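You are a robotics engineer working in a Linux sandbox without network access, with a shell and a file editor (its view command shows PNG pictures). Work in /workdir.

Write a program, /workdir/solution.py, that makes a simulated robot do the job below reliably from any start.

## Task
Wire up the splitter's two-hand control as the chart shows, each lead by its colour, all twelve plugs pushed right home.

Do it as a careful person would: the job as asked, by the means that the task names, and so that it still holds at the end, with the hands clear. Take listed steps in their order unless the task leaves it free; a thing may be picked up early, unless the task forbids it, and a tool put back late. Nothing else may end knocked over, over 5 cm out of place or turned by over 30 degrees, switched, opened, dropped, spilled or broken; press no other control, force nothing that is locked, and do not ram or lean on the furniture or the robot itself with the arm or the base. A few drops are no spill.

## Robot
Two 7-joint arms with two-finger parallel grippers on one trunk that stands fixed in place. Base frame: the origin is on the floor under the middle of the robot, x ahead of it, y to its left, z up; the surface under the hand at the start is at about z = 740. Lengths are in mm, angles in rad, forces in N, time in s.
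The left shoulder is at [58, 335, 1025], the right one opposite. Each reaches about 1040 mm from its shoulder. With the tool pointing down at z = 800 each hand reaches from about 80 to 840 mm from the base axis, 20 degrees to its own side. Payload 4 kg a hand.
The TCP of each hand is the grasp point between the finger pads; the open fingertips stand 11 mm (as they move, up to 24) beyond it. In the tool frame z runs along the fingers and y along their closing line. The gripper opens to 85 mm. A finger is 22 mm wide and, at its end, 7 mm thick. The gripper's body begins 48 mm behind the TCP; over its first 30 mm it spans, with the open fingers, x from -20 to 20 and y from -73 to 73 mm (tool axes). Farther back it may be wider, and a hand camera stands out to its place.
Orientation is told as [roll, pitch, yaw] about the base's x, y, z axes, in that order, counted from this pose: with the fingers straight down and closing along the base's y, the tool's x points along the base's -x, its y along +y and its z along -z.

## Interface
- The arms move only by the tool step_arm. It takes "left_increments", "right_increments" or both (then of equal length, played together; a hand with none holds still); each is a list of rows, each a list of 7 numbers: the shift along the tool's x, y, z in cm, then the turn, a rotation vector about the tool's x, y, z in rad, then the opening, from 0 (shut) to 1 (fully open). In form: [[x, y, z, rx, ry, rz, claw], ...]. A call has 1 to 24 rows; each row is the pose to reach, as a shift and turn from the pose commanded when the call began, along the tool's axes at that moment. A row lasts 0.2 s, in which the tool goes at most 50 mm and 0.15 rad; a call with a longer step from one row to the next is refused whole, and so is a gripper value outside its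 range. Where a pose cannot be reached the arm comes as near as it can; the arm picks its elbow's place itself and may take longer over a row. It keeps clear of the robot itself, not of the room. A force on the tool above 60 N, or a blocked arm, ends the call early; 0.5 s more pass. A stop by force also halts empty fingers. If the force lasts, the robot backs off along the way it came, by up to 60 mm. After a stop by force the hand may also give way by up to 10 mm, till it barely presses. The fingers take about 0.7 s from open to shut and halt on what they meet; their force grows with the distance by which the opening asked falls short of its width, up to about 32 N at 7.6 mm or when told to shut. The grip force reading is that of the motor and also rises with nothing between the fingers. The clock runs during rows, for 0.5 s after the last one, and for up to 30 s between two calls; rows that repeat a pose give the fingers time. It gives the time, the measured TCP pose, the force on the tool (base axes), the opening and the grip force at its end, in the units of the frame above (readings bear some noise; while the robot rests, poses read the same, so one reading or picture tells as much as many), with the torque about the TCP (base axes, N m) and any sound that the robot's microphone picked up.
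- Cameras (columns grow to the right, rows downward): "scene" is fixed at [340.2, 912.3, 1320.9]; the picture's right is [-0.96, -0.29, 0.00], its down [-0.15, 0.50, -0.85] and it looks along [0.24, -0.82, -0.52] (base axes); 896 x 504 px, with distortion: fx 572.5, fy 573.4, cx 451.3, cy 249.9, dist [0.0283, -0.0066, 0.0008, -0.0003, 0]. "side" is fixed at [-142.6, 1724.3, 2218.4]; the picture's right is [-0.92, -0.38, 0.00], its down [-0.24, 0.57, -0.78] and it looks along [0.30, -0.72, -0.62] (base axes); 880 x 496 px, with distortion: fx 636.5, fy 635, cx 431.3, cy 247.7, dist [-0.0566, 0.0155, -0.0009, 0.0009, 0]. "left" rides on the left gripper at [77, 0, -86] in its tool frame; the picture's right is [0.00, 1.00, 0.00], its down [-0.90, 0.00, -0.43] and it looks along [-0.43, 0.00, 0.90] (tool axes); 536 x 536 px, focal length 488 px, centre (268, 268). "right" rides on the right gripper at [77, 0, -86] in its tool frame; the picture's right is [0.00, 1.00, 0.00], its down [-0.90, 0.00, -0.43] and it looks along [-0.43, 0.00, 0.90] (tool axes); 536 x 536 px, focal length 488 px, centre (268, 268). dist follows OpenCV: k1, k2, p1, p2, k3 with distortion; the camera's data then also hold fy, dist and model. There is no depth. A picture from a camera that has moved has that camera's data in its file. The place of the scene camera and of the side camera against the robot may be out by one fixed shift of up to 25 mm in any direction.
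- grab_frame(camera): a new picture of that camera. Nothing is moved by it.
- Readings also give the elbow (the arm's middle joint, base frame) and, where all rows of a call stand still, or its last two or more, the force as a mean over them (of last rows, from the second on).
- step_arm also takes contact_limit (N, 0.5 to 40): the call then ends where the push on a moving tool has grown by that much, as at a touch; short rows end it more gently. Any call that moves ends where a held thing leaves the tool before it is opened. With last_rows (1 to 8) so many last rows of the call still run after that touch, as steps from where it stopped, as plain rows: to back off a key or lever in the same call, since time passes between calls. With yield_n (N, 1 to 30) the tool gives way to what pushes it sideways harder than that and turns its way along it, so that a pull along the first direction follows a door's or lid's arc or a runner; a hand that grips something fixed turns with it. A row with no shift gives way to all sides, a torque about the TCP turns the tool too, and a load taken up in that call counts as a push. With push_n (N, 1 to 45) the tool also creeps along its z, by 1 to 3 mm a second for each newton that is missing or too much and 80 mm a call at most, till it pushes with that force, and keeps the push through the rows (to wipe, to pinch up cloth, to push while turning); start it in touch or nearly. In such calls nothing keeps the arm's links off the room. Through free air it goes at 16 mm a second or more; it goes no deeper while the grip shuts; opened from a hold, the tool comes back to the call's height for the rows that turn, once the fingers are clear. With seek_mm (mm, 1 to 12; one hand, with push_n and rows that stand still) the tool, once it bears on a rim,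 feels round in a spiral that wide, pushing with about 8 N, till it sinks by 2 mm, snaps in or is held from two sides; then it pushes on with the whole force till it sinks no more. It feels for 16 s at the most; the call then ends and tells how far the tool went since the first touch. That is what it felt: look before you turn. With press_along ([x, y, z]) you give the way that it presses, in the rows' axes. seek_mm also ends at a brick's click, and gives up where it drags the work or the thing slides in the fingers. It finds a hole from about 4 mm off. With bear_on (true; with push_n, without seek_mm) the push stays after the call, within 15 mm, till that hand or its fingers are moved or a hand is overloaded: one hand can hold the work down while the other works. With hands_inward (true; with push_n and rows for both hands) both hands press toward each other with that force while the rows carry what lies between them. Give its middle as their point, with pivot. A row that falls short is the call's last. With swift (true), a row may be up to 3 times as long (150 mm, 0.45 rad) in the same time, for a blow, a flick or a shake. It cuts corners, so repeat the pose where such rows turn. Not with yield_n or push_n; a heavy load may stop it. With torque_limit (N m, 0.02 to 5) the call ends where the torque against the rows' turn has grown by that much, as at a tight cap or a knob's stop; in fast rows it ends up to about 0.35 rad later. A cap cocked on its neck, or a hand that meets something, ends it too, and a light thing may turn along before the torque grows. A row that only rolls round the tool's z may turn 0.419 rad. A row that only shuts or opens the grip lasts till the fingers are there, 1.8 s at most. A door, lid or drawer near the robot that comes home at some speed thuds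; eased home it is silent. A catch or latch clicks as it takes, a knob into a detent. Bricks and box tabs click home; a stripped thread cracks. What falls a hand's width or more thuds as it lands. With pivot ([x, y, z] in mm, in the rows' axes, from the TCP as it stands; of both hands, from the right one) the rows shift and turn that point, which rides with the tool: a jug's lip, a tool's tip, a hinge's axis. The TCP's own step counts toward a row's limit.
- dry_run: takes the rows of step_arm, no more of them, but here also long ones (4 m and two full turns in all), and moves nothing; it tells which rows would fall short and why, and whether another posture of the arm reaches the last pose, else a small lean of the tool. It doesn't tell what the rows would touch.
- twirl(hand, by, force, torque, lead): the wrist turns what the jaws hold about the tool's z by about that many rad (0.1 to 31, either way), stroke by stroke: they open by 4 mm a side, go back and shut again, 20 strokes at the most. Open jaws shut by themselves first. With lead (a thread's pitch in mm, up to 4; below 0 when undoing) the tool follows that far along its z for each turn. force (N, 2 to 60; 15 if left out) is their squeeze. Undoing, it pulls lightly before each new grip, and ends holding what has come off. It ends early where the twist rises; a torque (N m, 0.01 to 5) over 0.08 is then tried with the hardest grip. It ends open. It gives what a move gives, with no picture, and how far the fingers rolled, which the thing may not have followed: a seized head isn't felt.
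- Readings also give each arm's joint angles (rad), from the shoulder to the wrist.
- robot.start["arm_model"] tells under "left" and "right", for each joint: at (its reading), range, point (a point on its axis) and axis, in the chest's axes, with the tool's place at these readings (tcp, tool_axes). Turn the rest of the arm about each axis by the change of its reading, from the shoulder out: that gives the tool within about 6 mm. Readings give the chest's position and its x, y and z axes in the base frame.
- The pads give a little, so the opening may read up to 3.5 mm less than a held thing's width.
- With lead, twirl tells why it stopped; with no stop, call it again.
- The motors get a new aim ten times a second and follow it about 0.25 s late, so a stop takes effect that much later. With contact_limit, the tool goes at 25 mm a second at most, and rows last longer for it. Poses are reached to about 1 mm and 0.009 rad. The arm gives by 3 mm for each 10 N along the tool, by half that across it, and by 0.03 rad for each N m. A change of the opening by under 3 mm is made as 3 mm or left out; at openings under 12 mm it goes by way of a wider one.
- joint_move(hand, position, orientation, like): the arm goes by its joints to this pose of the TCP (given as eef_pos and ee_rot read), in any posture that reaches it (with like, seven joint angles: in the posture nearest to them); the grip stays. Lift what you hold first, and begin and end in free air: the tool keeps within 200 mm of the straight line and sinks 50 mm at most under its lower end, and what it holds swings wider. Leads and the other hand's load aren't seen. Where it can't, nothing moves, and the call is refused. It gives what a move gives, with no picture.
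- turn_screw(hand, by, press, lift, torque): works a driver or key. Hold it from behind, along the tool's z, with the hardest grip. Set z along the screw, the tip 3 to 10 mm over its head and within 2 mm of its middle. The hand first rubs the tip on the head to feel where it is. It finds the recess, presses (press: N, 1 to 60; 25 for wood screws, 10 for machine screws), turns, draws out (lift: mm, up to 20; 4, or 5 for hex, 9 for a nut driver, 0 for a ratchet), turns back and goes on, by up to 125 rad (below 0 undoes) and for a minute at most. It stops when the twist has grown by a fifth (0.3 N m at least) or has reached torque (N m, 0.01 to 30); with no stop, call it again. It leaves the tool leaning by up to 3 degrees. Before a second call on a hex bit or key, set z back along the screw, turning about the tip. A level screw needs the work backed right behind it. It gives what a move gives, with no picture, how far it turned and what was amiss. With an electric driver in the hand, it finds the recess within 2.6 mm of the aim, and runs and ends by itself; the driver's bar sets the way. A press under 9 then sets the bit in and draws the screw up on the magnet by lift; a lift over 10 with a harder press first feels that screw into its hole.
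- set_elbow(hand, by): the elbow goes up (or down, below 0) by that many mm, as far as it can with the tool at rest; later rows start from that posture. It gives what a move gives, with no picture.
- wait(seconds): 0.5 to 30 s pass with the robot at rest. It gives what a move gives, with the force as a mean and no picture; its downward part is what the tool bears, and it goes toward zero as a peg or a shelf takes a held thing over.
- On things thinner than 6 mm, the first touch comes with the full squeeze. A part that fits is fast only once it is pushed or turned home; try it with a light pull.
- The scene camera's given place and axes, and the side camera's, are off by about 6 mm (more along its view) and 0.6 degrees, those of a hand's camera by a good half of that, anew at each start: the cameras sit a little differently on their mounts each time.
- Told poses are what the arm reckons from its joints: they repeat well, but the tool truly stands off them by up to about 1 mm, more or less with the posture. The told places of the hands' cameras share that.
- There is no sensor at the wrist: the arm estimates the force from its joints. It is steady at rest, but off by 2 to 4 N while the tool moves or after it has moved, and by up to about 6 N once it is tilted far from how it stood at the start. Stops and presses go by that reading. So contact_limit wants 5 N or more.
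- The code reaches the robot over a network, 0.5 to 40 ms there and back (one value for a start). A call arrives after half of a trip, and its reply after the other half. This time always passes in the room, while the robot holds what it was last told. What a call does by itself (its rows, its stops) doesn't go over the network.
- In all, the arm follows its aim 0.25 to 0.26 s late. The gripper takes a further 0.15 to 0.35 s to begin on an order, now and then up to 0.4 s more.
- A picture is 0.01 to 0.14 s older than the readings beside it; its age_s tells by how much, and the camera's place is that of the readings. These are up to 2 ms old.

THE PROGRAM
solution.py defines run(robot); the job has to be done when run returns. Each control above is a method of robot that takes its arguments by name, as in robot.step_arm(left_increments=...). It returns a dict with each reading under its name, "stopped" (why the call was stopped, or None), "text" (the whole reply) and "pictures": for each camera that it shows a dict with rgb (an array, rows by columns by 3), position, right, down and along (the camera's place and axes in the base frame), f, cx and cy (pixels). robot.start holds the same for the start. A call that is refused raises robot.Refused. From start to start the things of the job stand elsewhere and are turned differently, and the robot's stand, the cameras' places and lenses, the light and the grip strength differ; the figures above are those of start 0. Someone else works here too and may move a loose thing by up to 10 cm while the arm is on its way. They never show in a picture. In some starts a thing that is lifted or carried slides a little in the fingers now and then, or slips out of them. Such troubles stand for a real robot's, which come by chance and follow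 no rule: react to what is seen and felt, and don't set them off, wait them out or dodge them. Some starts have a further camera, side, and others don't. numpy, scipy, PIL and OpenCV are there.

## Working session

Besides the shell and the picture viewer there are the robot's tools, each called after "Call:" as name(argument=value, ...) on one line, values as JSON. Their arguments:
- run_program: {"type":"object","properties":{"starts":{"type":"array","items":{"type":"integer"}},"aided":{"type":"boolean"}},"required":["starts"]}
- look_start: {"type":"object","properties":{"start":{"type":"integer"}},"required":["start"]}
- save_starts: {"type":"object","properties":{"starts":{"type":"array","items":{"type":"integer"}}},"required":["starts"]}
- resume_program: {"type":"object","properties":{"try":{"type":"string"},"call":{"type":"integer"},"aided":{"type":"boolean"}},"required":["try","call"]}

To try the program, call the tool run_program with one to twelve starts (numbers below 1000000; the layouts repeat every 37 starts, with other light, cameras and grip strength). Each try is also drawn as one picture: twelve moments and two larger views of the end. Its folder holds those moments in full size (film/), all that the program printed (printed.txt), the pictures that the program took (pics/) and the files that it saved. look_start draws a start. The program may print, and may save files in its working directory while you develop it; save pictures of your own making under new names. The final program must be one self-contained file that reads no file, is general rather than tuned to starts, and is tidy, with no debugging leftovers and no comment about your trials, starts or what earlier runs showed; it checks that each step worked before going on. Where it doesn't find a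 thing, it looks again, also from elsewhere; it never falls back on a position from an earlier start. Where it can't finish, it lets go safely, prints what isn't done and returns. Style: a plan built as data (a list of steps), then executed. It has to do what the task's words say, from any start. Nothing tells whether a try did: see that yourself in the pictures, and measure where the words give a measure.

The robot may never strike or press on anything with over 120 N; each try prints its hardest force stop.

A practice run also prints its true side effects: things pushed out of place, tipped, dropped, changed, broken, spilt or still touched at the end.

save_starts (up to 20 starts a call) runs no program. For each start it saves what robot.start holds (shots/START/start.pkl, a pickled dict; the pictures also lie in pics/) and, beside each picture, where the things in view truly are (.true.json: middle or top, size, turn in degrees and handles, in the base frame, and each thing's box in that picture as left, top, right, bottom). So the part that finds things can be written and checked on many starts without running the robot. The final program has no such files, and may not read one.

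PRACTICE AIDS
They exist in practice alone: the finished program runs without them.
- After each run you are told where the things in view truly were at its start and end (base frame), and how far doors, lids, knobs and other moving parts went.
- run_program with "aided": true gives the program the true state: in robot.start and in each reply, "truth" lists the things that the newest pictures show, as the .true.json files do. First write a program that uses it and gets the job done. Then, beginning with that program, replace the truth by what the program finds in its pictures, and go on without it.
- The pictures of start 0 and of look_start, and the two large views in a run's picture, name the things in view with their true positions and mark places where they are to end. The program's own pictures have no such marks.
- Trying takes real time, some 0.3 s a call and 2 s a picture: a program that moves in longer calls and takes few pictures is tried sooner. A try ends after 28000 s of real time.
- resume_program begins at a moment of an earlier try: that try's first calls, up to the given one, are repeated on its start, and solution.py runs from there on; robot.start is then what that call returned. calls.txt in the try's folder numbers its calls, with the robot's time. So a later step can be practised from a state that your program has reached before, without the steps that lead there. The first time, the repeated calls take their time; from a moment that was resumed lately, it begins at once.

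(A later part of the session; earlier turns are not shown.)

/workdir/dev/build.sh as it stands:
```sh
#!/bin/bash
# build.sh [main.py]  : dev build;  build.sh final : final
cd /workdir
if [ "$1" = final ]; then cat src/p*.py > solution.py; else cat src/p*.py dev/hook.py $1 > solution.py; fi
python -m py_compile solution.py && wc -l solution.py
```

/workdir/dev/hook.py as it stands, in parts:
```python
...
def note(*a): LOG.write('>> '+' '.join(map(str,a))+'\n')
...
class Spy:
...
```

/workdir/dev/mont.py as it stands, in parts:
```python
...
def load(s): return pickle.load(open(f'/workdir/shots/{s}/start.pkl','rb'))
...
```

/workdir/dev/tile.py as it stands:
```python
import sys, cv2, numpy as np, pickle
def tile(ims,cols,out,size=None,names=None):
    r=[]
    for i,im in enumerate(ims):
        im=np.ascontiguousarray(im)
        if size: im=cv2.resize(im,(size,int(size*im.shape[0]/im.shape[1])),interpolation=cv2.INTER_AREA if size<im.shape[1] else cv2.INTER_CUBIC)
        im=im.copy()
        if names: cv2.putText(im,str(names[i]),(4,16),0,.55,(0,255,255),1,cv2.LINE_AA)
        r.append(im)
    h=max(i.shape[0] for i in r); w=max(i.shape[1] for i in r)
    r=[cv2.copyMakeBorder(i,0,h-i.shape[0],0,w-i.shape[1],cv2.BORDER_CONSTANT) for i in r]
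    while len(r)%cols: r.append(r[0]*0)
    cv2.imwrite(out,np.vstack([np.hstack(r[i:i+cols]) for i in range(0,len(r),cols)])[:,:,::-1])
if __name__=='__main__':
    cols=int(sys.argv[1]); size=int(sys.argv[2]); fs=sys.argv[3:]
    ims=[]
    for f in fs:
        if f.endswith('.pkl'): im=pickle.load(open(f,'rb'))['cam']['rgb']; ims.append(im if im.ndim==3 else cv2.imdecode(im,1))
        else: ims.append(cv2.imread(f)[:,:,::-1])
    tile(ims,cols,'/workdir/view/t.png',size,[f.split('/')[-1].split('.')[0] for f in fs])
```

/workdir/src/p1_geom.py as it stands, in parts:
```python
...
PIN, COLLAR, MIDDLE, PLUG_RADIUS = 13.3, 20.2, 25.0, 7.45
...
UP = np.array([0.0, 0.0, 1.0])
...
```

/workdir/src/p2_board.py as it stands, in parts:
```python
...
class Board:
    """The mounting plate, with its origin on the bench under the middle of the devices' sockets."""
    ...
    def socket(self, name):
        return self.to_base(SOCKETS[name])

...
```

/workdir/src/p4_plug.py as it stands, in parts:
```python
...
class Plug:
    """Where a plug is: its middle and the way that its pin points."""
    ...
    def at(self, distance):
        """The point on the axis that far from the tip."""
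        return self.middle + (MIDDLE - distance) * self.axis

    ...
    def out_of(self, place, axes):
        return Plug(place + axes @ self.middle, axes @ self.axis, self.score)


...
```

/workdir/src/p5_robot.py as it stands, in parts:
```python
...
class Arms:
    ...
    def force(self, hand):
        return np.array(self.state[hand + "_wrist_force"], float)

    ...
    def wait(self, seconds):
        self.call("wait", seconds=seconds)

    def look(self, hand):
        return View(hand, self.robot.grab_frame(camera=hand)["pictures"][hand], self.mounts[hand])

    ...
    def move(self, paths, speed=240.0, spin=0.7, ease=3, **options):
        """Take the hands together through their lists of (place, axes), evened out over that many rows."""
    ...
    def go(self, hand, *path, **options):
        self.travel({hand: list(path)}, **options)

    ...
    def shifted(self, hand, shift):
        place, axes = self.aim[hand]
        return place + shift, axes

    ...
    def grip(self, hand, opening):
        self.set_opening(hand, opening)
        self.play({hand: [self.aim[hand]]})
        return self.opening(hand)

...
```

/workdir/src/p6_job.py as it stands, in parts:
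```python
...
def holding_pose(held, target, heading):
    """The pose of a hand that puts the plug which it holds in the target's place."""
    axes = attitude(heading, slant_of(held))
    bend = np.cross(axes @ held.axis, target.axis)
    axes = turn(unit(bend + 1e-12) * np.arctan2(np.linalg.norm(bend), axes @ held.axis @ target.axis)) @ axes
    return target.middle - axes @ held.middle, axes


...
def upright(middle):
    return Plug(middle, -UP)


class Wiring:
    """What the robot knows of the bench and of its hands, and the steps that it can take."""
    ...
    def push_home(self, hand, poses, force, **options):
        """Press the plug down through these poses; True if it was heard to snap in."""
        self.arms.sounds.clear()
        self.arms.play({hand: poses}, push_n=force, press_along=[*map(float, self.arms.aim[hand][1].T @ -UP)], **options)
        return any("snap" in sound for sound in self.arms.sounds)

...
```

View /workdir/runs/013_start3/film.png

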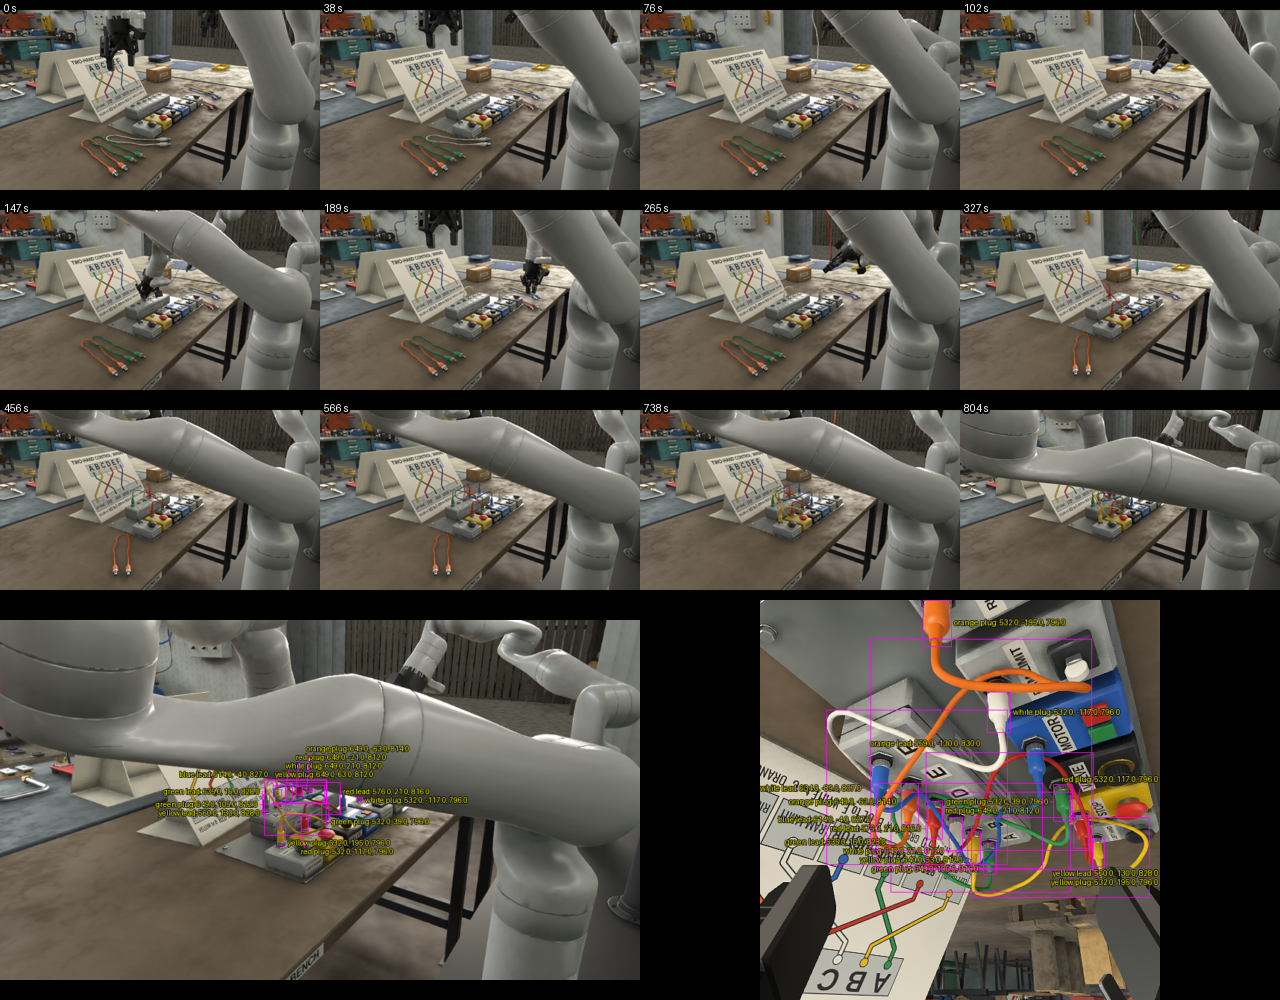

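```bash
cd /workdir && for s in 0 3; do echo == $s; grep -B1 "fell short" runs/013_start$s/log.txt | grep -c "#"; grep -E "pic .* (wire/)?plug_in |pushed|wiggled" runs/013_start$s/log.txt | awk '/pushed/{print prev; print $0} {prev=$0}' | sed 's/pic //; s/plug_in //; s/\[[0-9,-]*\]t[0-9]* //g' | paste - - | cut -c1-130 | head -14; done; sed -n '/^#189 /,/^#192 /p' runs/013_start0/log.txt | cut -c1-300; sed -n '/^#548 /,/^#564 /p' runs/013_start3/log.txt | cut -c1-230
```

```text
== 0
14
#78 left lerr[0.1,-0.3,0.7]t+1 rerr[2.0,0.1,1.1]t+2	>> pushed C 13.1 ['snap']
#87 right rerr[1.6,-0.7,1.5]t+2	>> pushed RAM LIMIT 10.1 ['snap']
#174 right lerr[1.1,-0.1,-1.8]t-0 rerr[1.0,-0.2,2.0]t+1	>> pushed D 11.6 ['snap']
#183 left lerr[1.0,-0.2,-2.0]t-0	>> pushed STOP 7.9 []
#274 left lerr[0.9,0.3,-1.3]t+1 rerr[0.0,-0.0,-0.3]t-0	>> pushed A 14.1 ['snap']
#283 right rerr[0.0,-0.5,-0.9]t-0	>> pushed VALVE 7.0 []
#362 right 	>> pushed F 8.6 []
#376 right 	>> pushed F 11.7 []
#386 left 	>> pushed MOTOR 12.7 ['snap']
#462 right lerr[0.6,-0.0,-1.9]t+0 rerr[0.2,0.1,0.7]t-0	>> pushed B 8.1 []
#474 left lerr[1.0,-0.6,-1.3]t-0	>> pushed LEFT HAND 12.7 ['snap']
#558 left lerr[1.0,-0.2,-2.5]t+1 rerr[-0.0,-0.1,0.3]t-0	>> pushed E 14.4 ['snap']
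#567 right rerr[0.3,0.0,0.5]t-0	>> pushed RIGHT HAND 7.3 []
#578 right rerr[-1.9,-0.2,-7.3]t+1	>> pushed RIGHT HAND 15.3 []
== 3
4
#94 left lerr[-0.1,0.2,-2.0]t+7 rerr[-4.5,-0.0,-1.1]t+1	>> pushed C 9.8 []
#106 right rerr[-3.5,0.1,-1.2]t+1	>> pushed RAM LIMIT 15.0 ['snap']
#190 right lerr[-0.5,0.6,-1.1]t-0 rerr[0.4,-0.4,-0.3]t-0	>> pushed D 13.4 ['snap']
#199 left lerr[-0.8,0.1,-0.2]t-0	>> pushed STOP 13.0 ['snap']
#274 left lerr[-0.3,0.5,-1.6]t+1 rerr[1.1,0.3,-1.6]t-0	>> pushed A 14.8 ['snap']
#283 right rerr[0.5,-0.4,-1.0]t+1	>> pushed VALVE 13.0 ['snap']
#358 right 	>> pushed F 13.0 ['snap']
#367 left 	>> pushed MOTOR 12.0 []
#456 right lerr[0.3,0.2,-1.6]t-2 rerr[-0.6,-0.9,-0.4]t-0	>> pushed B 13.4 ['snap']
#465 left lerr[-0.2,0.2,-1.9]t+2	>> pushed LEFT HAND 13.6 ['snap']
#552 left lerr[-0.7,-0.1,-2.2]t-0 rerr[1.0,-0.0,-1.3]t-0	>> pushed E 10.4 []
#564 right rerr[0.9,-0.2,-1.2]t-0	>> pushed RIGHT HAND 12.8 ['snap']
#189 plug_in/let_go t=271/463 l [542,186,846] F[1,1,-1] op28.5 j[-0.5,0.8,-1.0,2.2,-1.1,-0.5,-1.6] e1327  
>> PRINT red lead: the left hand fell short of its aim
#190 park/back_off t=272/463 l [525,194,907] F[1,1,-1] op28.5 j[-0.5,0.5,-1.0,2.2,-1.5,-0.3,-1.3] e1388  
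#191 park/swing_to t=277/466 l [470,330,1100] F[0,0,0] op28.5 j[-0.8,0.7,-1.7,1.4,-2.4,-1.8,-0.7] e1344  
#192 park/swing_to t=286/471 r [470,-330,1100] F[0,0,-1] op28.5 j[-0.8,0.7,-1.7,1.4,-2.4,-1.8,-0.7] e1344  
#548 pic right plug_in/inspect [457,-76,1005]t5 [458,76,1006]t12 lerr[0.0,-0.0,-1.9]t+0 rerr[0.7,-0.6,-1.7]t-0
#549 plug_in t=752/1279 l [641,-57,877] F[0,1,2] op14.7 j[-2.0,-1.2,-1.8,1.4,-1.4,1.1,-2.5] e1191 | r [524,-282,950] F[0,-1,-1] op14.7 j[-1.1,1.1,-1.7,2.1,-1.8,-0.9,-0.4] e1228  
#550 pic left plug_in [532,-275,934]t1 [649,-60,861]t0 lerr[-0.3,0.8,-1.4]t-0 rerr[0.9,0.1,-1.3]t-0
>> mouth E [0.2 0.  0. ]
#551 plug_in t=754/1287 l [641,-57,848] F[0,-2,3] op14.7 j[-2.0,-1.2,-1.8,1.4,-1.4,1.0,-2.5] e1176  
#552 pic left plug_in [532,-275,934]t1 [649,-61,832]t0 lerr[-0.7,-0.1,-2.2]t-0 rerr[1.0,-0.0,-1.3]t-0
#553 plug_in/push_home t=763/1330 l [640,-60,832] F[0,-1,4] op14.7 j[-2.0,-1.2,-1.8,1.4,-1.5,1.0,-2.5] e1166 stopped in row 3 (left hand): it sank and bears again, or is held from two sides; the commanded pose is now th 
   [[-0.8, -1.9, -11.7]]
>> pushed E 10.4 []
#554 pic left plug_in [532,-275,934]t1 [649,-63,817]t1 lerr[-0.7,0.5,-2.3]t+0 rerr[0.9,-0.3,-1.0]t-0
#555 plug_in/push_home t=765/1344 l [641,-59,832] F[-6,1,26] op14.7 j[-2.0,-1.2,-1.8,1.4,-1.5,1.0,-2.4] e1168  
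   []
>> wiggled E 10.8 []
#556 pic left plug_in [531,-275,935]t1 [649,-63,816]t1 lerr[-0.3,0.1,-1.8]t+0 rerr[1.1,-0.0,-1.9]t-0
#557 plug_in/push_home t=768/1359 l [641,-60,829] F[-7,1,32] op14.7 j[-2.0,-1.2,-1.8,1.4,-1.5,1.0,-2.4] e1165  snap
   []
>> wiggled E 13.9 ['snap']
#558 pic left plug_in [531,-275,935]t1 [649,-63,813]t0 lerr[-0.3,0.2,-1.9]t-0 rerr[1.0,-0.1,-1.8]t-0
#559 let_go/grip t=770/1370 l [641,-60,830] F[-1,-1,3] op27.9 j[-2.0,-1.2,-1.8,1.4,-1.5,1.0,-2.4] e1165  
#560 plug_in/let_go t=772/1378 l [615,-45,860] F[-1,-1,2] op28.3 j[-1.9,-1.2,-1.8,1.5,-1.4,1.0,-2.4] e1191  
>> PRINT orange lead: the left hand fell short of its aim
#561 plug_in t=774/1382 r [523,-199,859] F[1,-1,0] op14.7 j[-0.6,0.9,-1.3,2.3,-1.2,-0.7,-1.5] e1288  
#562 pic right plug_in [533,-194,843]t0 [649,-63,814]t0 rerr[0.8,0.1,-1.3]t-0
>> mouth RIGHT HAND [-0.8 -0.2  0. ]
#563 plug_in t=775/1386 r [523,-200,828] F[0,-1,0] op14.7 j[-0.6,1.0,-1.2,2.3,-1.0,-0.8,-1.6] e1256  
#564 pic right plug_in [533,-195,812]t0 [649,-63,814]t0 rerr[0.9,-0.2,-1.2]t-0
```

```bash
cd /workdir && sed -n '/^#563 /,/^#588 /p' runs/013_start0/log.txt | cut -c1-230
```

```text
#563 plug_in/let_go t=783/1454 l [471,190,1020] F[1,0,-1] op28.5 j[-1.8,-0.5,-1.5,1.9,-0.8,1.1,-2.2] e1385  
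#564 plug_in t=785/1457 r [571,-149,860] F[2,-1,-1] op14.8 j[-0.4,0.8,-1.0,2.1,-1.3,-0.5,-1.5] e1326  
#565 pic right plug_in [582,-144,843]t0 [699,-13,812]t1 rerr[0.8,-0.1,-0.1]t-0
>> mouth RIGHT HAND [ 0.  -0.2  0. ]
#566 plug_in t=786/1461 r [572,-149,828] F[1,-2,0] op14.8 j[-0.4,0.9,-1.0,2.1,-1.1,-0.6,-1.6] e1297  
#567 pic right plug_in [583,-144,811]t0 [699,-13,812]t1 rerr[0.3,0.0,0.5]t-0
#568 plug_in/push_home t=790/1469 r [571,-150,817] F[1,-1,-1] op14.8 j[-0.4,0.9,-1.0,2.1,-1.0,-0.6,-1.7] e1282 stopped in row 3 (right hand): it sank and bears again, or is held from two sides; the commanded pose is now t 
   [[-0.5, -0.3, -7.3]]
>> pushed RIGHT HAND 7.3 []
#569 pic right plug_in [583,-145,800]t2 [699,-13,812]t1 rerr[0.5,-0.6,0.5]t+1
#570 plug_in/push_home t=792/1475 r [572,-149,816] F[-8,-5,26] op14.8 j[-0.3,0.9,-1.0,2.1,-1.0,-0.6,-1.7] e1282  
   []
>> wiggled RIGHT HAND 8.8 []
#571 pic right plug_in [583,-145,800]t2 [699,-13,812]t1 rerr[0.4,-0.7,-1.2]t+1
#572 plug_in/push_home t=795/1481 r [574,-148,809] F[-5,-2,32] op14.8 j[-0.3,0.9,-0.9,2.1,-1.0,-0.6,-1.7] e1281  
   []
>> wiggled RIGHT HAND 15.7 []
#573 pic right plug_in [583,-145,799]t2 [699,-13,812]t1 rerr[-1.6,-0.7,-7.0]t+2
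#574 plug_in t=797/1485 r [574,-152,836] F[2,-2,-1] op14.8 j[-0.3,0.8,-0.9,2.1,-1.2,-0.5,-1.6] e1316  
>> PRINT orange lead: the right hand fell short of its aim
#575 plug_in t=799/1489 r [572,-150,860] F[2,-3,-1] op14.8 j[-0.4,0.8,-1.0,2.1,-1.3,-0.5,-1.5] e1329  
#576 pic right plug_in [581,-147,850]t1 [699,-13,812]t1 rerr[-1.5,-0.7,-7.7]t+1
>> mouth RIGHT HAND [-0.2 -0.5  0. ]
#577 plug_in t=800/1492 r [572,-150,828] F[1,-3,-2] op14.8 j[-0.3,0.9,-1.0,2.1,-1.1,-0.6,-1.6] e1300  
#578 pic right plug_in [581,-146,818]t1 [699,-13,812]t1 rerr[-1.9,-0.2,-7.3]t+1
#579 plug_in/push_home t=810/1513 r [573,-148,810] F[2,-2,0] op14.8 j[-0.3,0.9,-0.9,2.1,-1.0,-0.6,-1.7] e1284 stopped in row 3 (right hand): it sank and bears again, or is held from two sides; the commanded pose is now t 
   [[-0.1, 0.7, -5.3]]
>> pushed RIGHT HAND 15.3 []
#580 pic right plug_in [582,-145,800]t1 [699,-13,812]t1 rerr[-1.5,-0.6,-7.9]t+0
#581 plug_in/push_home t=813/1520 r [573,-149,809] F[-2,-4,25] op14.8 j[-0.3,0.9,-0.9,2.1,-1.0,-0.6,-1.7] e1281  
   []
>> wiggled RIGHT HAND 15.7 []
#582 pic right plug_in [582,-145,799]t0 [699,-13,812]t1 rerr[-1.3,-0.4,-7.3]t-1
#583 plug_in/push_home t=816/1526 r [574,-149,809] F[-3,-2,32] op14.8 j[-0.3,0.9,-0.9,2.1,-1.0,-0.6,-1.7] e1283  
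   []
>> wiggled RIGHT HAND 15.9 []
#584 pic right plug_in [582,-145,799]t0 [699,-13,812]t1 rerr[-1.2,0.0,-7.6]t-1
#585 plug_in t=818/1531 r [573,-152,836] F[1,-2,-1] op14.8 j[-0.3,0.8,-0.9,2.1,-1.2,-0.5,-1.6] e1320  
>> PRINT orange lead: the right hand fell short of its aim
#586 plug_in t=820/1534 r [572,-150,860] F[1,-2,-1] op14.8 j[-0.4,0.8,-1.0,2.1,-1.3,-0.5,-1.5] e1331  
#587 pic right plug_in [580,-146,851]t0 [699,-13,812]t1 rerr[-1.6,0.1,-8.3]t-0
>> mouth RIGHT HAND [-0.2  0.   0. ]
#588 plug_in t=821/1538 r [572,-150,829] F[1,-2,0] op14.8 j[-0.3,0.9,-0.9,2.1,-1.1,-0.6,-1.6] e1303  
```

```bash
cd /workdir && grep -E "pic|>>" runs/013_start3/log.txt | sed -n '12,48p' | grep -v still_view | cut -c1-150; grep -E "^#" runs/013_start3/log.txt | grep -E " l \[" | awk '{for(i=1;i<=NF;i++) if($i=="l"){print $1,$2,$(i+1),$(i+4)}}' | sed -n '/^#49[0-9]/,/^#549/p' | head -24; cd runs; python ../dev/tile.py 4 400 $(ls 013_start3/p00[3-9]*.pkl | head -8) $(ls 013_start0/p00[3-7]*.pkl | sed -n '1,3p;7,11p')
```

```text
#20 pick_up t=45/40 l [363,278,898] F[0,-1,0] op85.3 j[-0.8,0.6,-1.4,2.1,-2.4,-1.0,-1.6] e1368  
#21 pic left pick_up [396,233,747]t90 [415,205,747]t90
#22 pick_up t=47/42 l [397,236,846] F[0,-1,0] op27.9 j[-0.5,0.8,-1.2,2.1,-2.2,-1.0,-1.8] e1334  
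#23 pic left pick_up [396,233,747]t90 [415,205,747]t90
>> lying [394.1 233.3 750.2] [-0.84 -0.54 -0.05] 2.07 0.3 True 28
#24 pick_up t=49/44 l [396,236,788] F[1,-1,0] op27.9 j[-0.4,0.8,-1.0,2.1,-2.1,-0.8,-1.9] e1306  
#25 pick_up/feel t=50/45 l [396,236,766] F[0,-2,0] op27.9 j[-0.4,0.9,-1.0,2.2,-2.0,-0.8,-2.0] e1295  
#26 pick_up/grip t=52/46 l [396,236,766] F[0,-2,0] op14.5 j[-0.4,0.9,-1.0,2.2,-2.0,-0.8,-2.0] e1295  
#27 pick_up/lift t=56/59 l [471,234,1290] F[2,-1,1] op14.5 j[-1.2,0.6,-2.4,1.6,-2.1,-1.4,-0.8] e1370  
#50 pic right take_hanging/watch_hanging [474,13,1327]t35 [492,-45,959]t4 lerr[-1.3,0.9,3.1]t+3
>> BAD find_hanging [490.  12. 913.] 1.0546862974216245
>> hanging [486.  -46.  960.9] [-0.63 -0.18 -0.75] 11.08 2.5
>> PRINT white lead: the right hand fell short of its aim
#60 pic right take_hanging/watch_hanging [474,13,1327]t35 [491,-46,959]t4 lerr[-1.3,1.0,3.0]t+3
>> BAD find_hanging [ 554.    6. 1021.] 1.1660205340013403
>> hanging [491.9 -52.9 958.9] [ 0.12 -0.25 -0.96] 11.09 2.8
#62 pic right take_hanging [474,13,1327]t35 [491,-46,959]t4 lerr[-1.4,0.9,3.1]t+3
>> hanging [492.7 -52.6 956.8] [ 0.1  -0.14 -0.98] 0.96 3.5 h20 s34
#64 pic right take_hanging [474,13,1327]t35 [491,-46,959]t4 lerr[-1.3,0.9,3.0]t+3
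#66 pic right take_hanging [474,13,1327]t35 [495,-51,960]t10 lerr[-1.3,0.9,3.1]t+3 rerr[-4.1,0.1,-1.0]t+0
#70 pic left let_hang [479,-3,971]t5 [473,-10,1332]t21 lerr[-1.8,-0.2,2.9]t+4 rerr[-3.5,-0.4,-1.1]t+1
```

View /workdir/view/t.png

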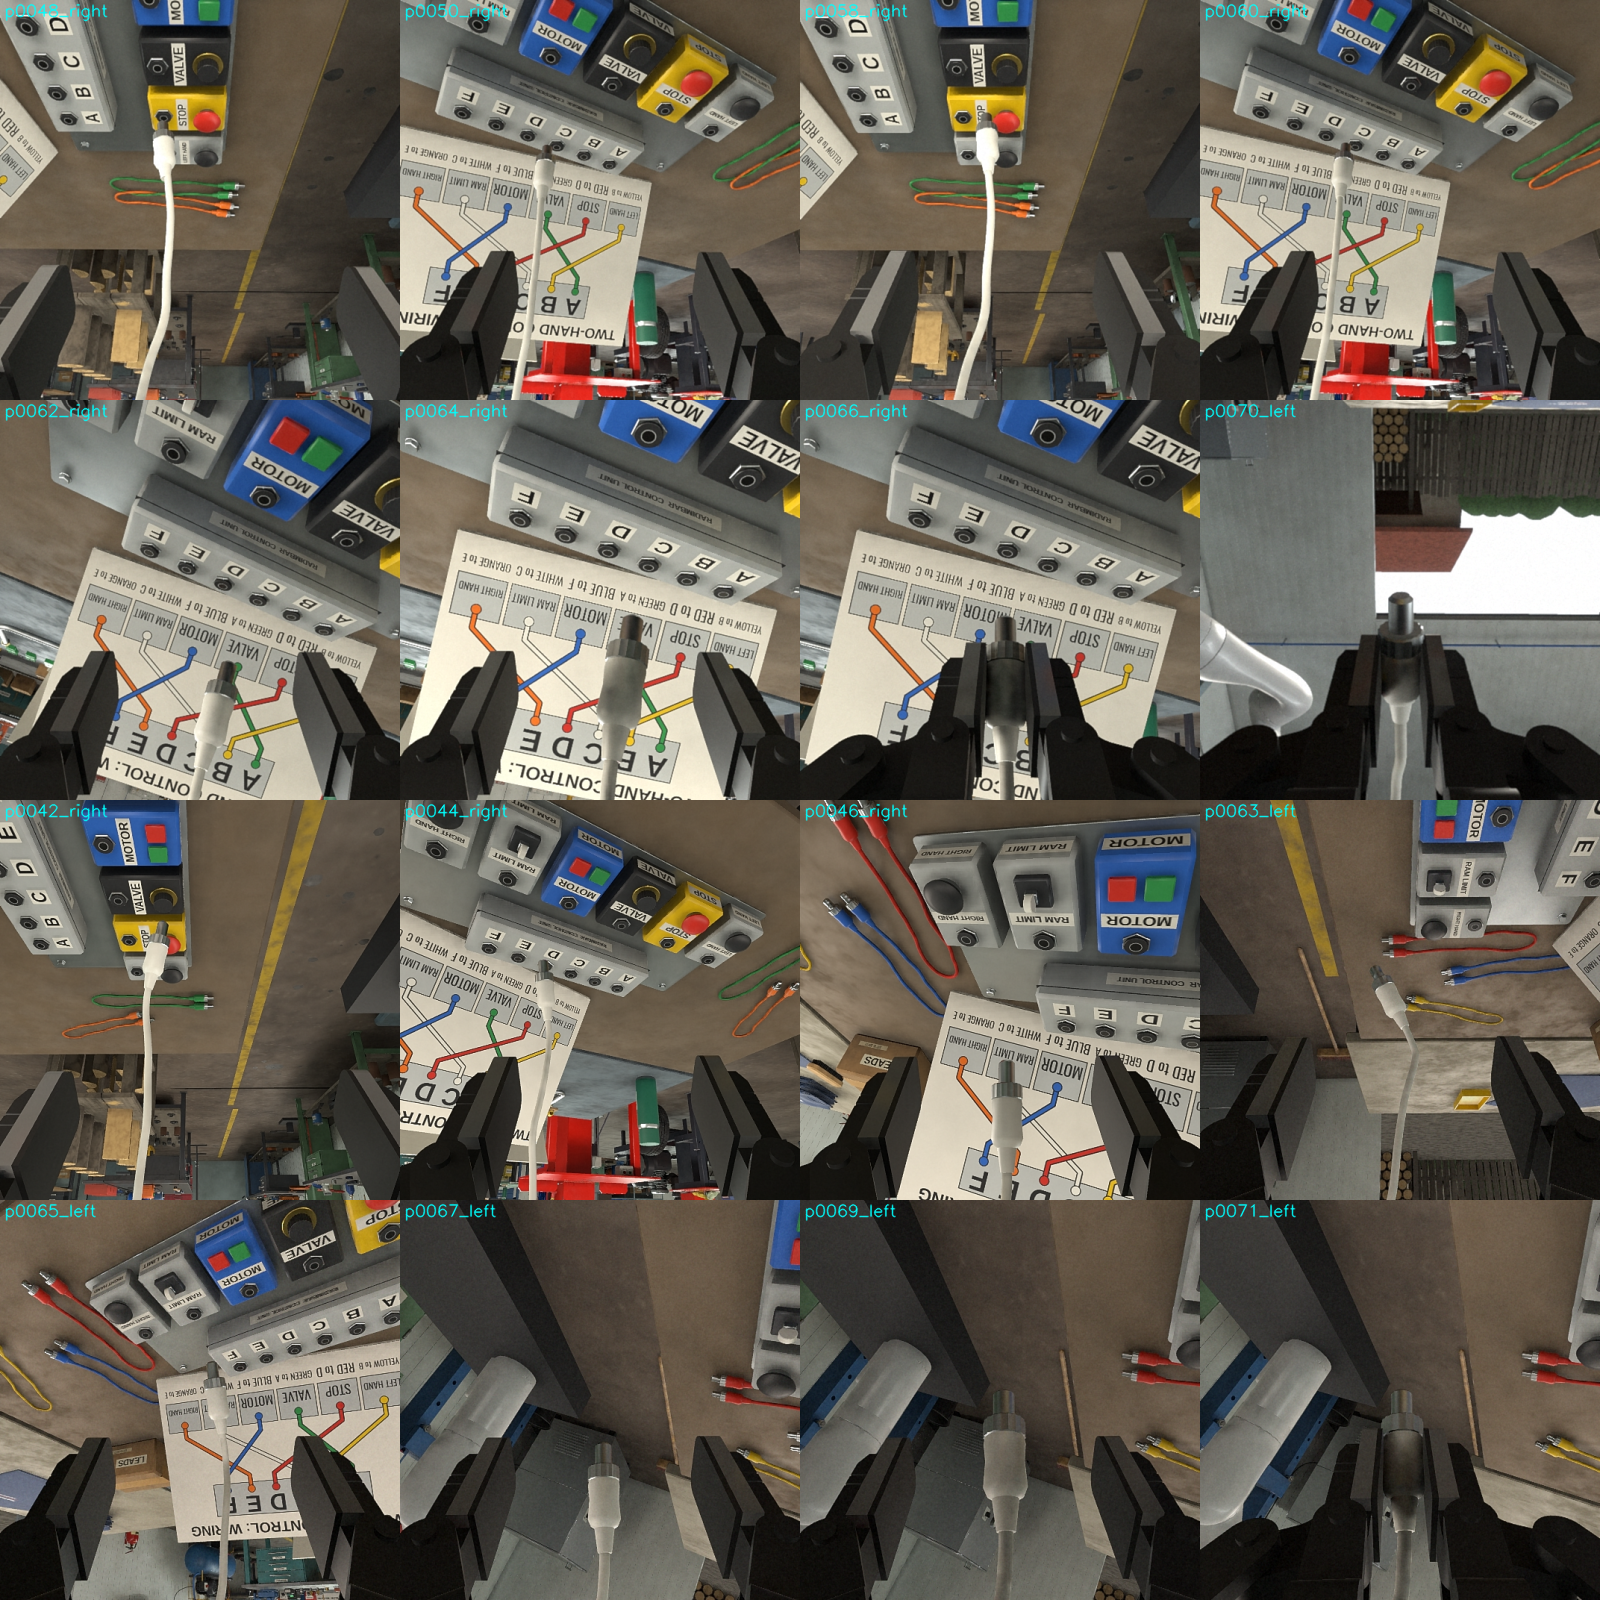

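```bash
cd /workdir/runs && python ../dev/tile.py 3 536 $(grep "plug_in/inspect" 013_start3/log.txt | grep pic | sed -n '1,2p;11p' | awk '{printf "013_start3/p%04d_%s.pkl ", substr($1,2), $3}') $(grep "plug_in/inspect" 013_start0/log.txt | grep pic | sed -n '1p;4p;7p' | awk '{printf "013_start0/p%04d_%s.pkl ", substr($1,2), $3}'); cd ..; grep -E "^#" runs/013_start3/log.txt | grep -E " l \[" | sed -E 's/^(#[0-9]+ [a-z_\/]+) .* l (\[[0-9,-]*\]) F[^ ]* op[^ ]* (j[^ ]*) (e[0-9]*).*/\1 \2 \3 \4/' | awk '{n=substr($1,2)+0; if(n>470&&n<550) print}' | head -22
```

```text
#471 park/swing_to [470,330,1100] j[-0.8,0.7,-1.7,1.4,-2.4,-1.8,-0.7] e1346
#473 spot_lead/look_from [470,330,1100] j[-0.8,0.7,-1.7,1.4,-2.4,-1.8,-0.7] e1344
#476 pick_up [446,445,897] j[-1.1,1.2,-1.7,1.8,-2.0,-1.6,0.0] e1192
#478 pick_up [408,406,844] j[-1.0,1.2,-1.7,2.1,-1.9,-1.5,-0.2] e1179
#480 pick_up [407,405,788] j[-1.0,1.3,-1.5,2.1,-1.8,-1.4,-0.3] e1141
#481 pick_up/feel [407,405,766] j[-1.0,1.3,-1.5,2.1,-1.7,-1.4,-0.3] e1125
#482 pick_up/grip [407,405,766] j[-1.0,1.3,-1.5,2.1,-1.7,-1.4,-0.3] e1125
#483 pick_up/lift [471,407,1290] j[-1.5,0.8,-2.5,1.6,-2.2,-1.4,-0.4] e1306
#484 take_hanging/watch_hanging [464,26,1341] j[-0.7,0.7,-2.2,1.4,-2.3,-1.2,-0.2] e1355
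#513 let_hang [479,140,1150] j[-0.7,1.4,-2.2,1.6,-2.3,-1.3,0.5] e1110
#514 let_hang [479,140,1151] j[-0.9,1.1,-1.9,1.6,-2.7,-1.1,0.8] e1204
#515 let_hang [478,16,976] j[-0.7,1.8,-1.7,1.9,-2.5,-0.4,1.1] e946
#517 let_hang/grip [478,17,976] j[-0.7,1.8,-1.7,1.9,-2.5,-0.4,1.1] e946
#518 let_hang [479,125,1090] j[-0.7,0.9,-1.7,1.5,-2.6,-1.2,0.7] e1296
#520 watch_hanging/swing_to [480,125,1090] j[-0.6,1.2,-2.1,1.5,-2.2,-1.5,0.4] e1197
#538 take_hanging/watch_hanging [372,62,1089] j[-0.8,0.4,-2.0,2.0,-2.2,-1.0,-1.1] e1415
#540 take_hanging [362,1,984] j[-1.0,-0.6,-2.0,2.1,-2.2,-0.5,-1.8] e1364
#542 take_hanging [411,-6,985] j[-1.2,-0.6,-2.1,2.1,-2.1,-0.4,-1.9] e1364
#544 take_hanging/grip [411,-6,985] j[-1.2,-0.6,-2.1,2.1,-2.1,-0.4,-1.9] e1364
#546 plug_in/inspect [451,85,1020] j[-1.7,-0.3,-1.7,2.1,-1.2,0.8,-1.5] e1427
#549 plug_in [641,-57,877] j[-2.0,-1.2,-1.8,1.4,-1.4,1.1,-2.5] e1191
```

View /workdir/view/t.png

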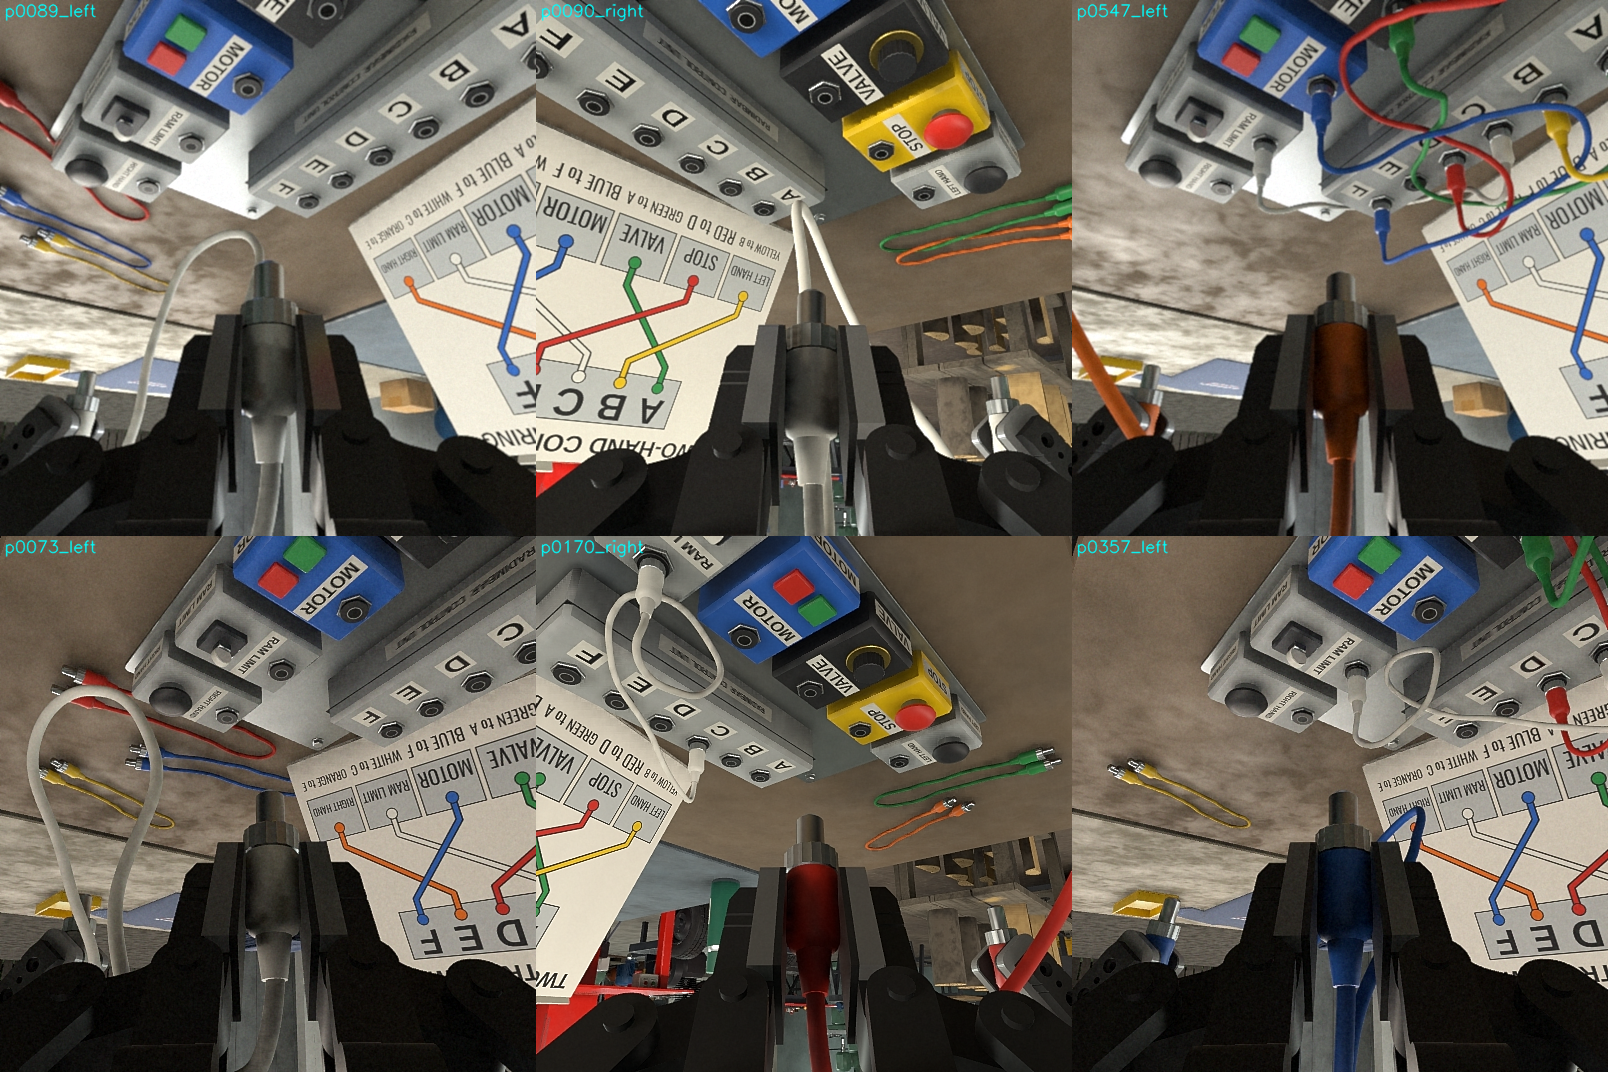

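```bash
cd /workdir && sed -n '181,185p' runs/013_start0/calls.txt | cut -c1-150; python - <<'E'
import pickle
d=pickle.load(open('/workdir/runs/013_start0/p0183_left.pkl','rb'))
mr=pickle.load(open('/workdir/runs/013_start0/p0174_right.pkl','rb'))['mount']
open('/workdir/dev/m_x.py','w').write(f'''
def run(robot):
    spy=Spy(robot); w=Wiring(spy); spy.job=w; a=w.arms; spy.colour='red'; hand='left'
    w.board=Board({d['board'].tolist()}); a.mounts={{'left':np.array({d['mount'].tolist()}),'right':np.array({mr.tolist()})}}
    w.held[hand]=Plug({d['held']['left'][0].tolist()},{d['held']['left'][1].tolist()}); a.claw[hand]=0.0
    mouth=w.board.socket('STOP'); heading=w.board.heading-25
    depth=lambda: (mouth - w.held[hand].out_of(*a.pose(hand)).at(0))[2]
    r=robot.dry_run(left_increments=[[0,0,-5,0,0,0,0],[0,0,-90,0,0,0,0]]); note({{k:v for k,v in r.items() if k!='truth'}})
    r=robot.dry_run(left_increments=[[0,0,-5,0,0,0,0]]); note({{k:v for k,v in r.items() if k!='truth'}})
    w.push_home(hand,[a.aim[hand]]*3,16,seek_mm=3); d=depth(); note('depth',d,a.sounds); a.look(hand)
    a.grip(hand,22); a.look(hand)
    ax=w.held[hand].axis
    w.held[hand]=Plug(np.array([9.5,0,22.5])+18*ax,ax)
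    pose=holding_pose(w.held[hand],upright(mouth+(MIDDLE-d)*UP),heading)
    a.go(hand,pose,speed=60); a.look(hand)
    a.grip(hand,0); a.look(hand)
    w.push_home(hand,[a.aim[hand]]*4,40); note('depth',depth(),a.sounds); note(a.state['text']); a.look(hand)
    a.wait(1); note(a.pose(hand)[0],a.force(hand)); a.look(hand)
    a.grip(hand,22); a.look(hand)
    a.move({{hand:[a.shifted(hand,40*UP)]}},speed=60); note(a.state['text']); a.wait(1); note(a.pose(hand)[0],a.aim[hand][0]); a.look(hand)
''')
E
dev/build.sh dev/m_x.py
```

```text
181 251.6 s grab_frame
182 253.2 s step_arm
183 253.2 s grab_frame
184 264.9 s step_arm
185 264.9 s grab_frame
995 solution.py
```

Call:
resume_program(try="013_start0", call=182, aided=true)

```text
start 0: the program ran to its end; ended at 279 s after 19 calls; force stops 0; side effects: hc red is still touched; picture: runs/014_start0/film.png
truly, at the start (base frame, mm): green lead middle [605.0, 405.0, 743.0]; green plug middle [479.0, 420.0, 747.0], turned -89.0 degrees; green plug middle [479.0, 386.0, 747.0], turned -89.0 degrees; yellow lead middle [621.0, -466.0, 743.0]; yellow plug middle [514.0, -397.0, 747.0], turned -116.0 degrees; yellow plug middle [499.0, -427.0, 747.0], turned -116.0 degrees; white lead middle [740.0, 292.0, 743.0]; white plug middle [630.0, 337.0, 747.0], turned -123.0 degrees; white plug middle [612.0, 308.0, 747.0], turned -123.0 degrees; red lead middle [602.0, -226.0, 743.0]; red plug middle [476.0, -212.0, 747.0], turned -89.0 degrees; red plug middle [476.0, -246.0, 747.0], turned -89.0 degrees; orange lead middle [725.0, 529.0, 743.0]; orange plug middle [604.0, 487.0, 747.0], turned -64.0 degrees; orange plug middle [620.0, 457.0, 747.0], turned -64.0 degrees; blue lead middle [706.0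, -290.0, 743.0]
truly, at the end (base frame, mm): green lead middle [605.0, 405.0, 743.0]; green plug middle [479.0, 420.0, 747.0], turned -89.0 degrees; green plug middle [479.0, 386.0, 747.0], turned -89.0 degrees; yellow lead middle [621.0, -466.0, 743.0]; yellow plug middle [514.0, -397.0, 747.0], turned -116.0 degrees; yellow plug middle [499.0, -427.0, 747.0], turned -116.0 degrees; white lead middle [630.0, -17.0, 820.0]; white plug middle [699.0, 71.0, 812.0], turned 138.0 degrees; white plug middle [582.0, -67.0, 796.0], turned 100.0 degrees; red lead middle [610.0, 82.0, 853.0]; red plug middle [699.0, 29.0, 812.0], turned -81.0 degrees; red plug middle [583.0, 167.0, 800.0], turned 166.0 degrees; orange lead middle [725.0, 529.0, 743.0]; orange plug middle [604.0, 487.0, 747.0], turned -64.0 degrees; orange plug middle [620.0, 457.0, 747.0], turned -64.0 degrees; blue lead middle [706.0, -290.0, 743.0]
```

```bash
cd /workdir && cut -c1-700 runs/014_start0/log.txt | grep -v -E "^(right_|chest|left_joint|left_elbow|left_torque|left_ee_rot)"; python dev/tile.py 4 400 runs/014_start0/p00*.pkl
```

```text
>> {'stopped': None, 'text': 'left hand would fall short: row 2 (row 2: joint 5, 6 at its end (1 is at the shoulder); short by 178.0 mm and 0.0 rad; no clear posture reaches the last pose from here)', 'left hand would fall short': 'row 2 (row 2: joint 5, 6 at its end (1 is at the shoulder); short by 178.0 mm and 0.0 rad; no clear posture reaches the last pose from here)', 'pictures': {}}
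>> {'stopped': None, 'text': 'every row is in reach', 'every row is in reach': '', 'pictures': {}}
#1 push_home t=267/373 l [574,173,816] F[3,2,1] op14.8 j[-0.5,0.9,-1.0,2.1,-1.0,-0.6,-1.7] e1278 stopped in row 3 (left hand): it sank and bears again, or is held from two sides; the commanded pose is now th 
   [[-0.1, 2.0, -3.6]]
>> depth 7.931240164693008 []
#2 pic left  [699,29,812]t0 [582,168,801]t2 lerr[1.7,-0.3,-2.4]t-1
#3 grip t=268/377 l [574,173,816] F[2,1,1] op22.6 j[-0.5,0.9,-1.0,2.1,-1.0,-0.6,-1.7] e1278  
#4 pic left  [699,29,812]t0 [582,168,801]t2 lerr[1.6,-0.3,-2.4]t-1
#5  t=270/381 l [580,169,841] F[-1,2,-2] op22.6 j[-0.4,0.8,-0.9,2.1,-1.2,-0.5,-1.5] e1316  
#6 pic left  [699,29,812]t0 [582,167,801]t1 lerr[0.5,-0.9,-2.4]t+1
#7 grip t=271/384 l [580,169,841] F[-1,1,0] op7.8 j[-0.4,0.8,-0.9,2.1,-1.2,-0.5,-1.5] e1316  
#8 pic left  [699,29,812]t0 [582,167,801]t1 lerr[0.9,-0.5,-2.4]t+1
#9 push_home t=272/388 l [582,168,839] F[-5,3,35] op7.8 j[-0.4,0.8,-0.9,2.1,-1.1,-0.5,-1.6] e1307  
   []
>> depth 10.888950503815636 []
>> time: 272.2
left_eef_pos: [581.7, 167.7, 838.9]
left_wrist_force: [-5.1, 3.3, 35.4]
left_mean force: [-4.34, 2.95, 23.03]
left_opening: 7.8
left_finger_force: 31.7
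left joints allow a turn about the tool's z of: [6.283, -2.269]
#10 pic left  [699,29,812]t0 [583,167,800]t3 lerr[2.0,-0.4,-5.0]t+2
#11 wait t=274/393   
>> [581.7 167.7 838.9] [-5.1  3.3 35.1]
#12 pic left  [699,29,812]t0 [583,167,800]t3 lerr[2.0,-0.4,-5.0]t+2
#13 grip t=276/398 l [581,168,839] F[-1,2,-1] op21.8 j[-0.4,0.8,-0.9,2.1,-1.1,-0.5,-1.6] e1308  
#14 pic left  [699,29,812]t0 [583,167,800]t2 lerr[1.5,-0.6,-4.9]t+1
#15  t=278/403 l [580,169,860] F[-2,2,-2] op21.8 j[-0.4,0.7,-0.9,2.1,-1.3,-0.4,-1.5] e1338  
>> time: 277.5
left_eef_pos: [580.3, 168.6, 860.2]
left_wrist_force: [-2.1, 2.3, -1.5]
left_opening: 21.8
left_finger_force: 0.0
left joints allow a turn about the tool's z of: [6.283, -1.745]
#16 wait t=279/407   
>> [580.  169.1 859.8] [581.7 167.7 878.9]
#17 pic left  [699,29,812]t0 [583,167,800]t2 lerr[11.3,-0.4,14.0]t+2
```

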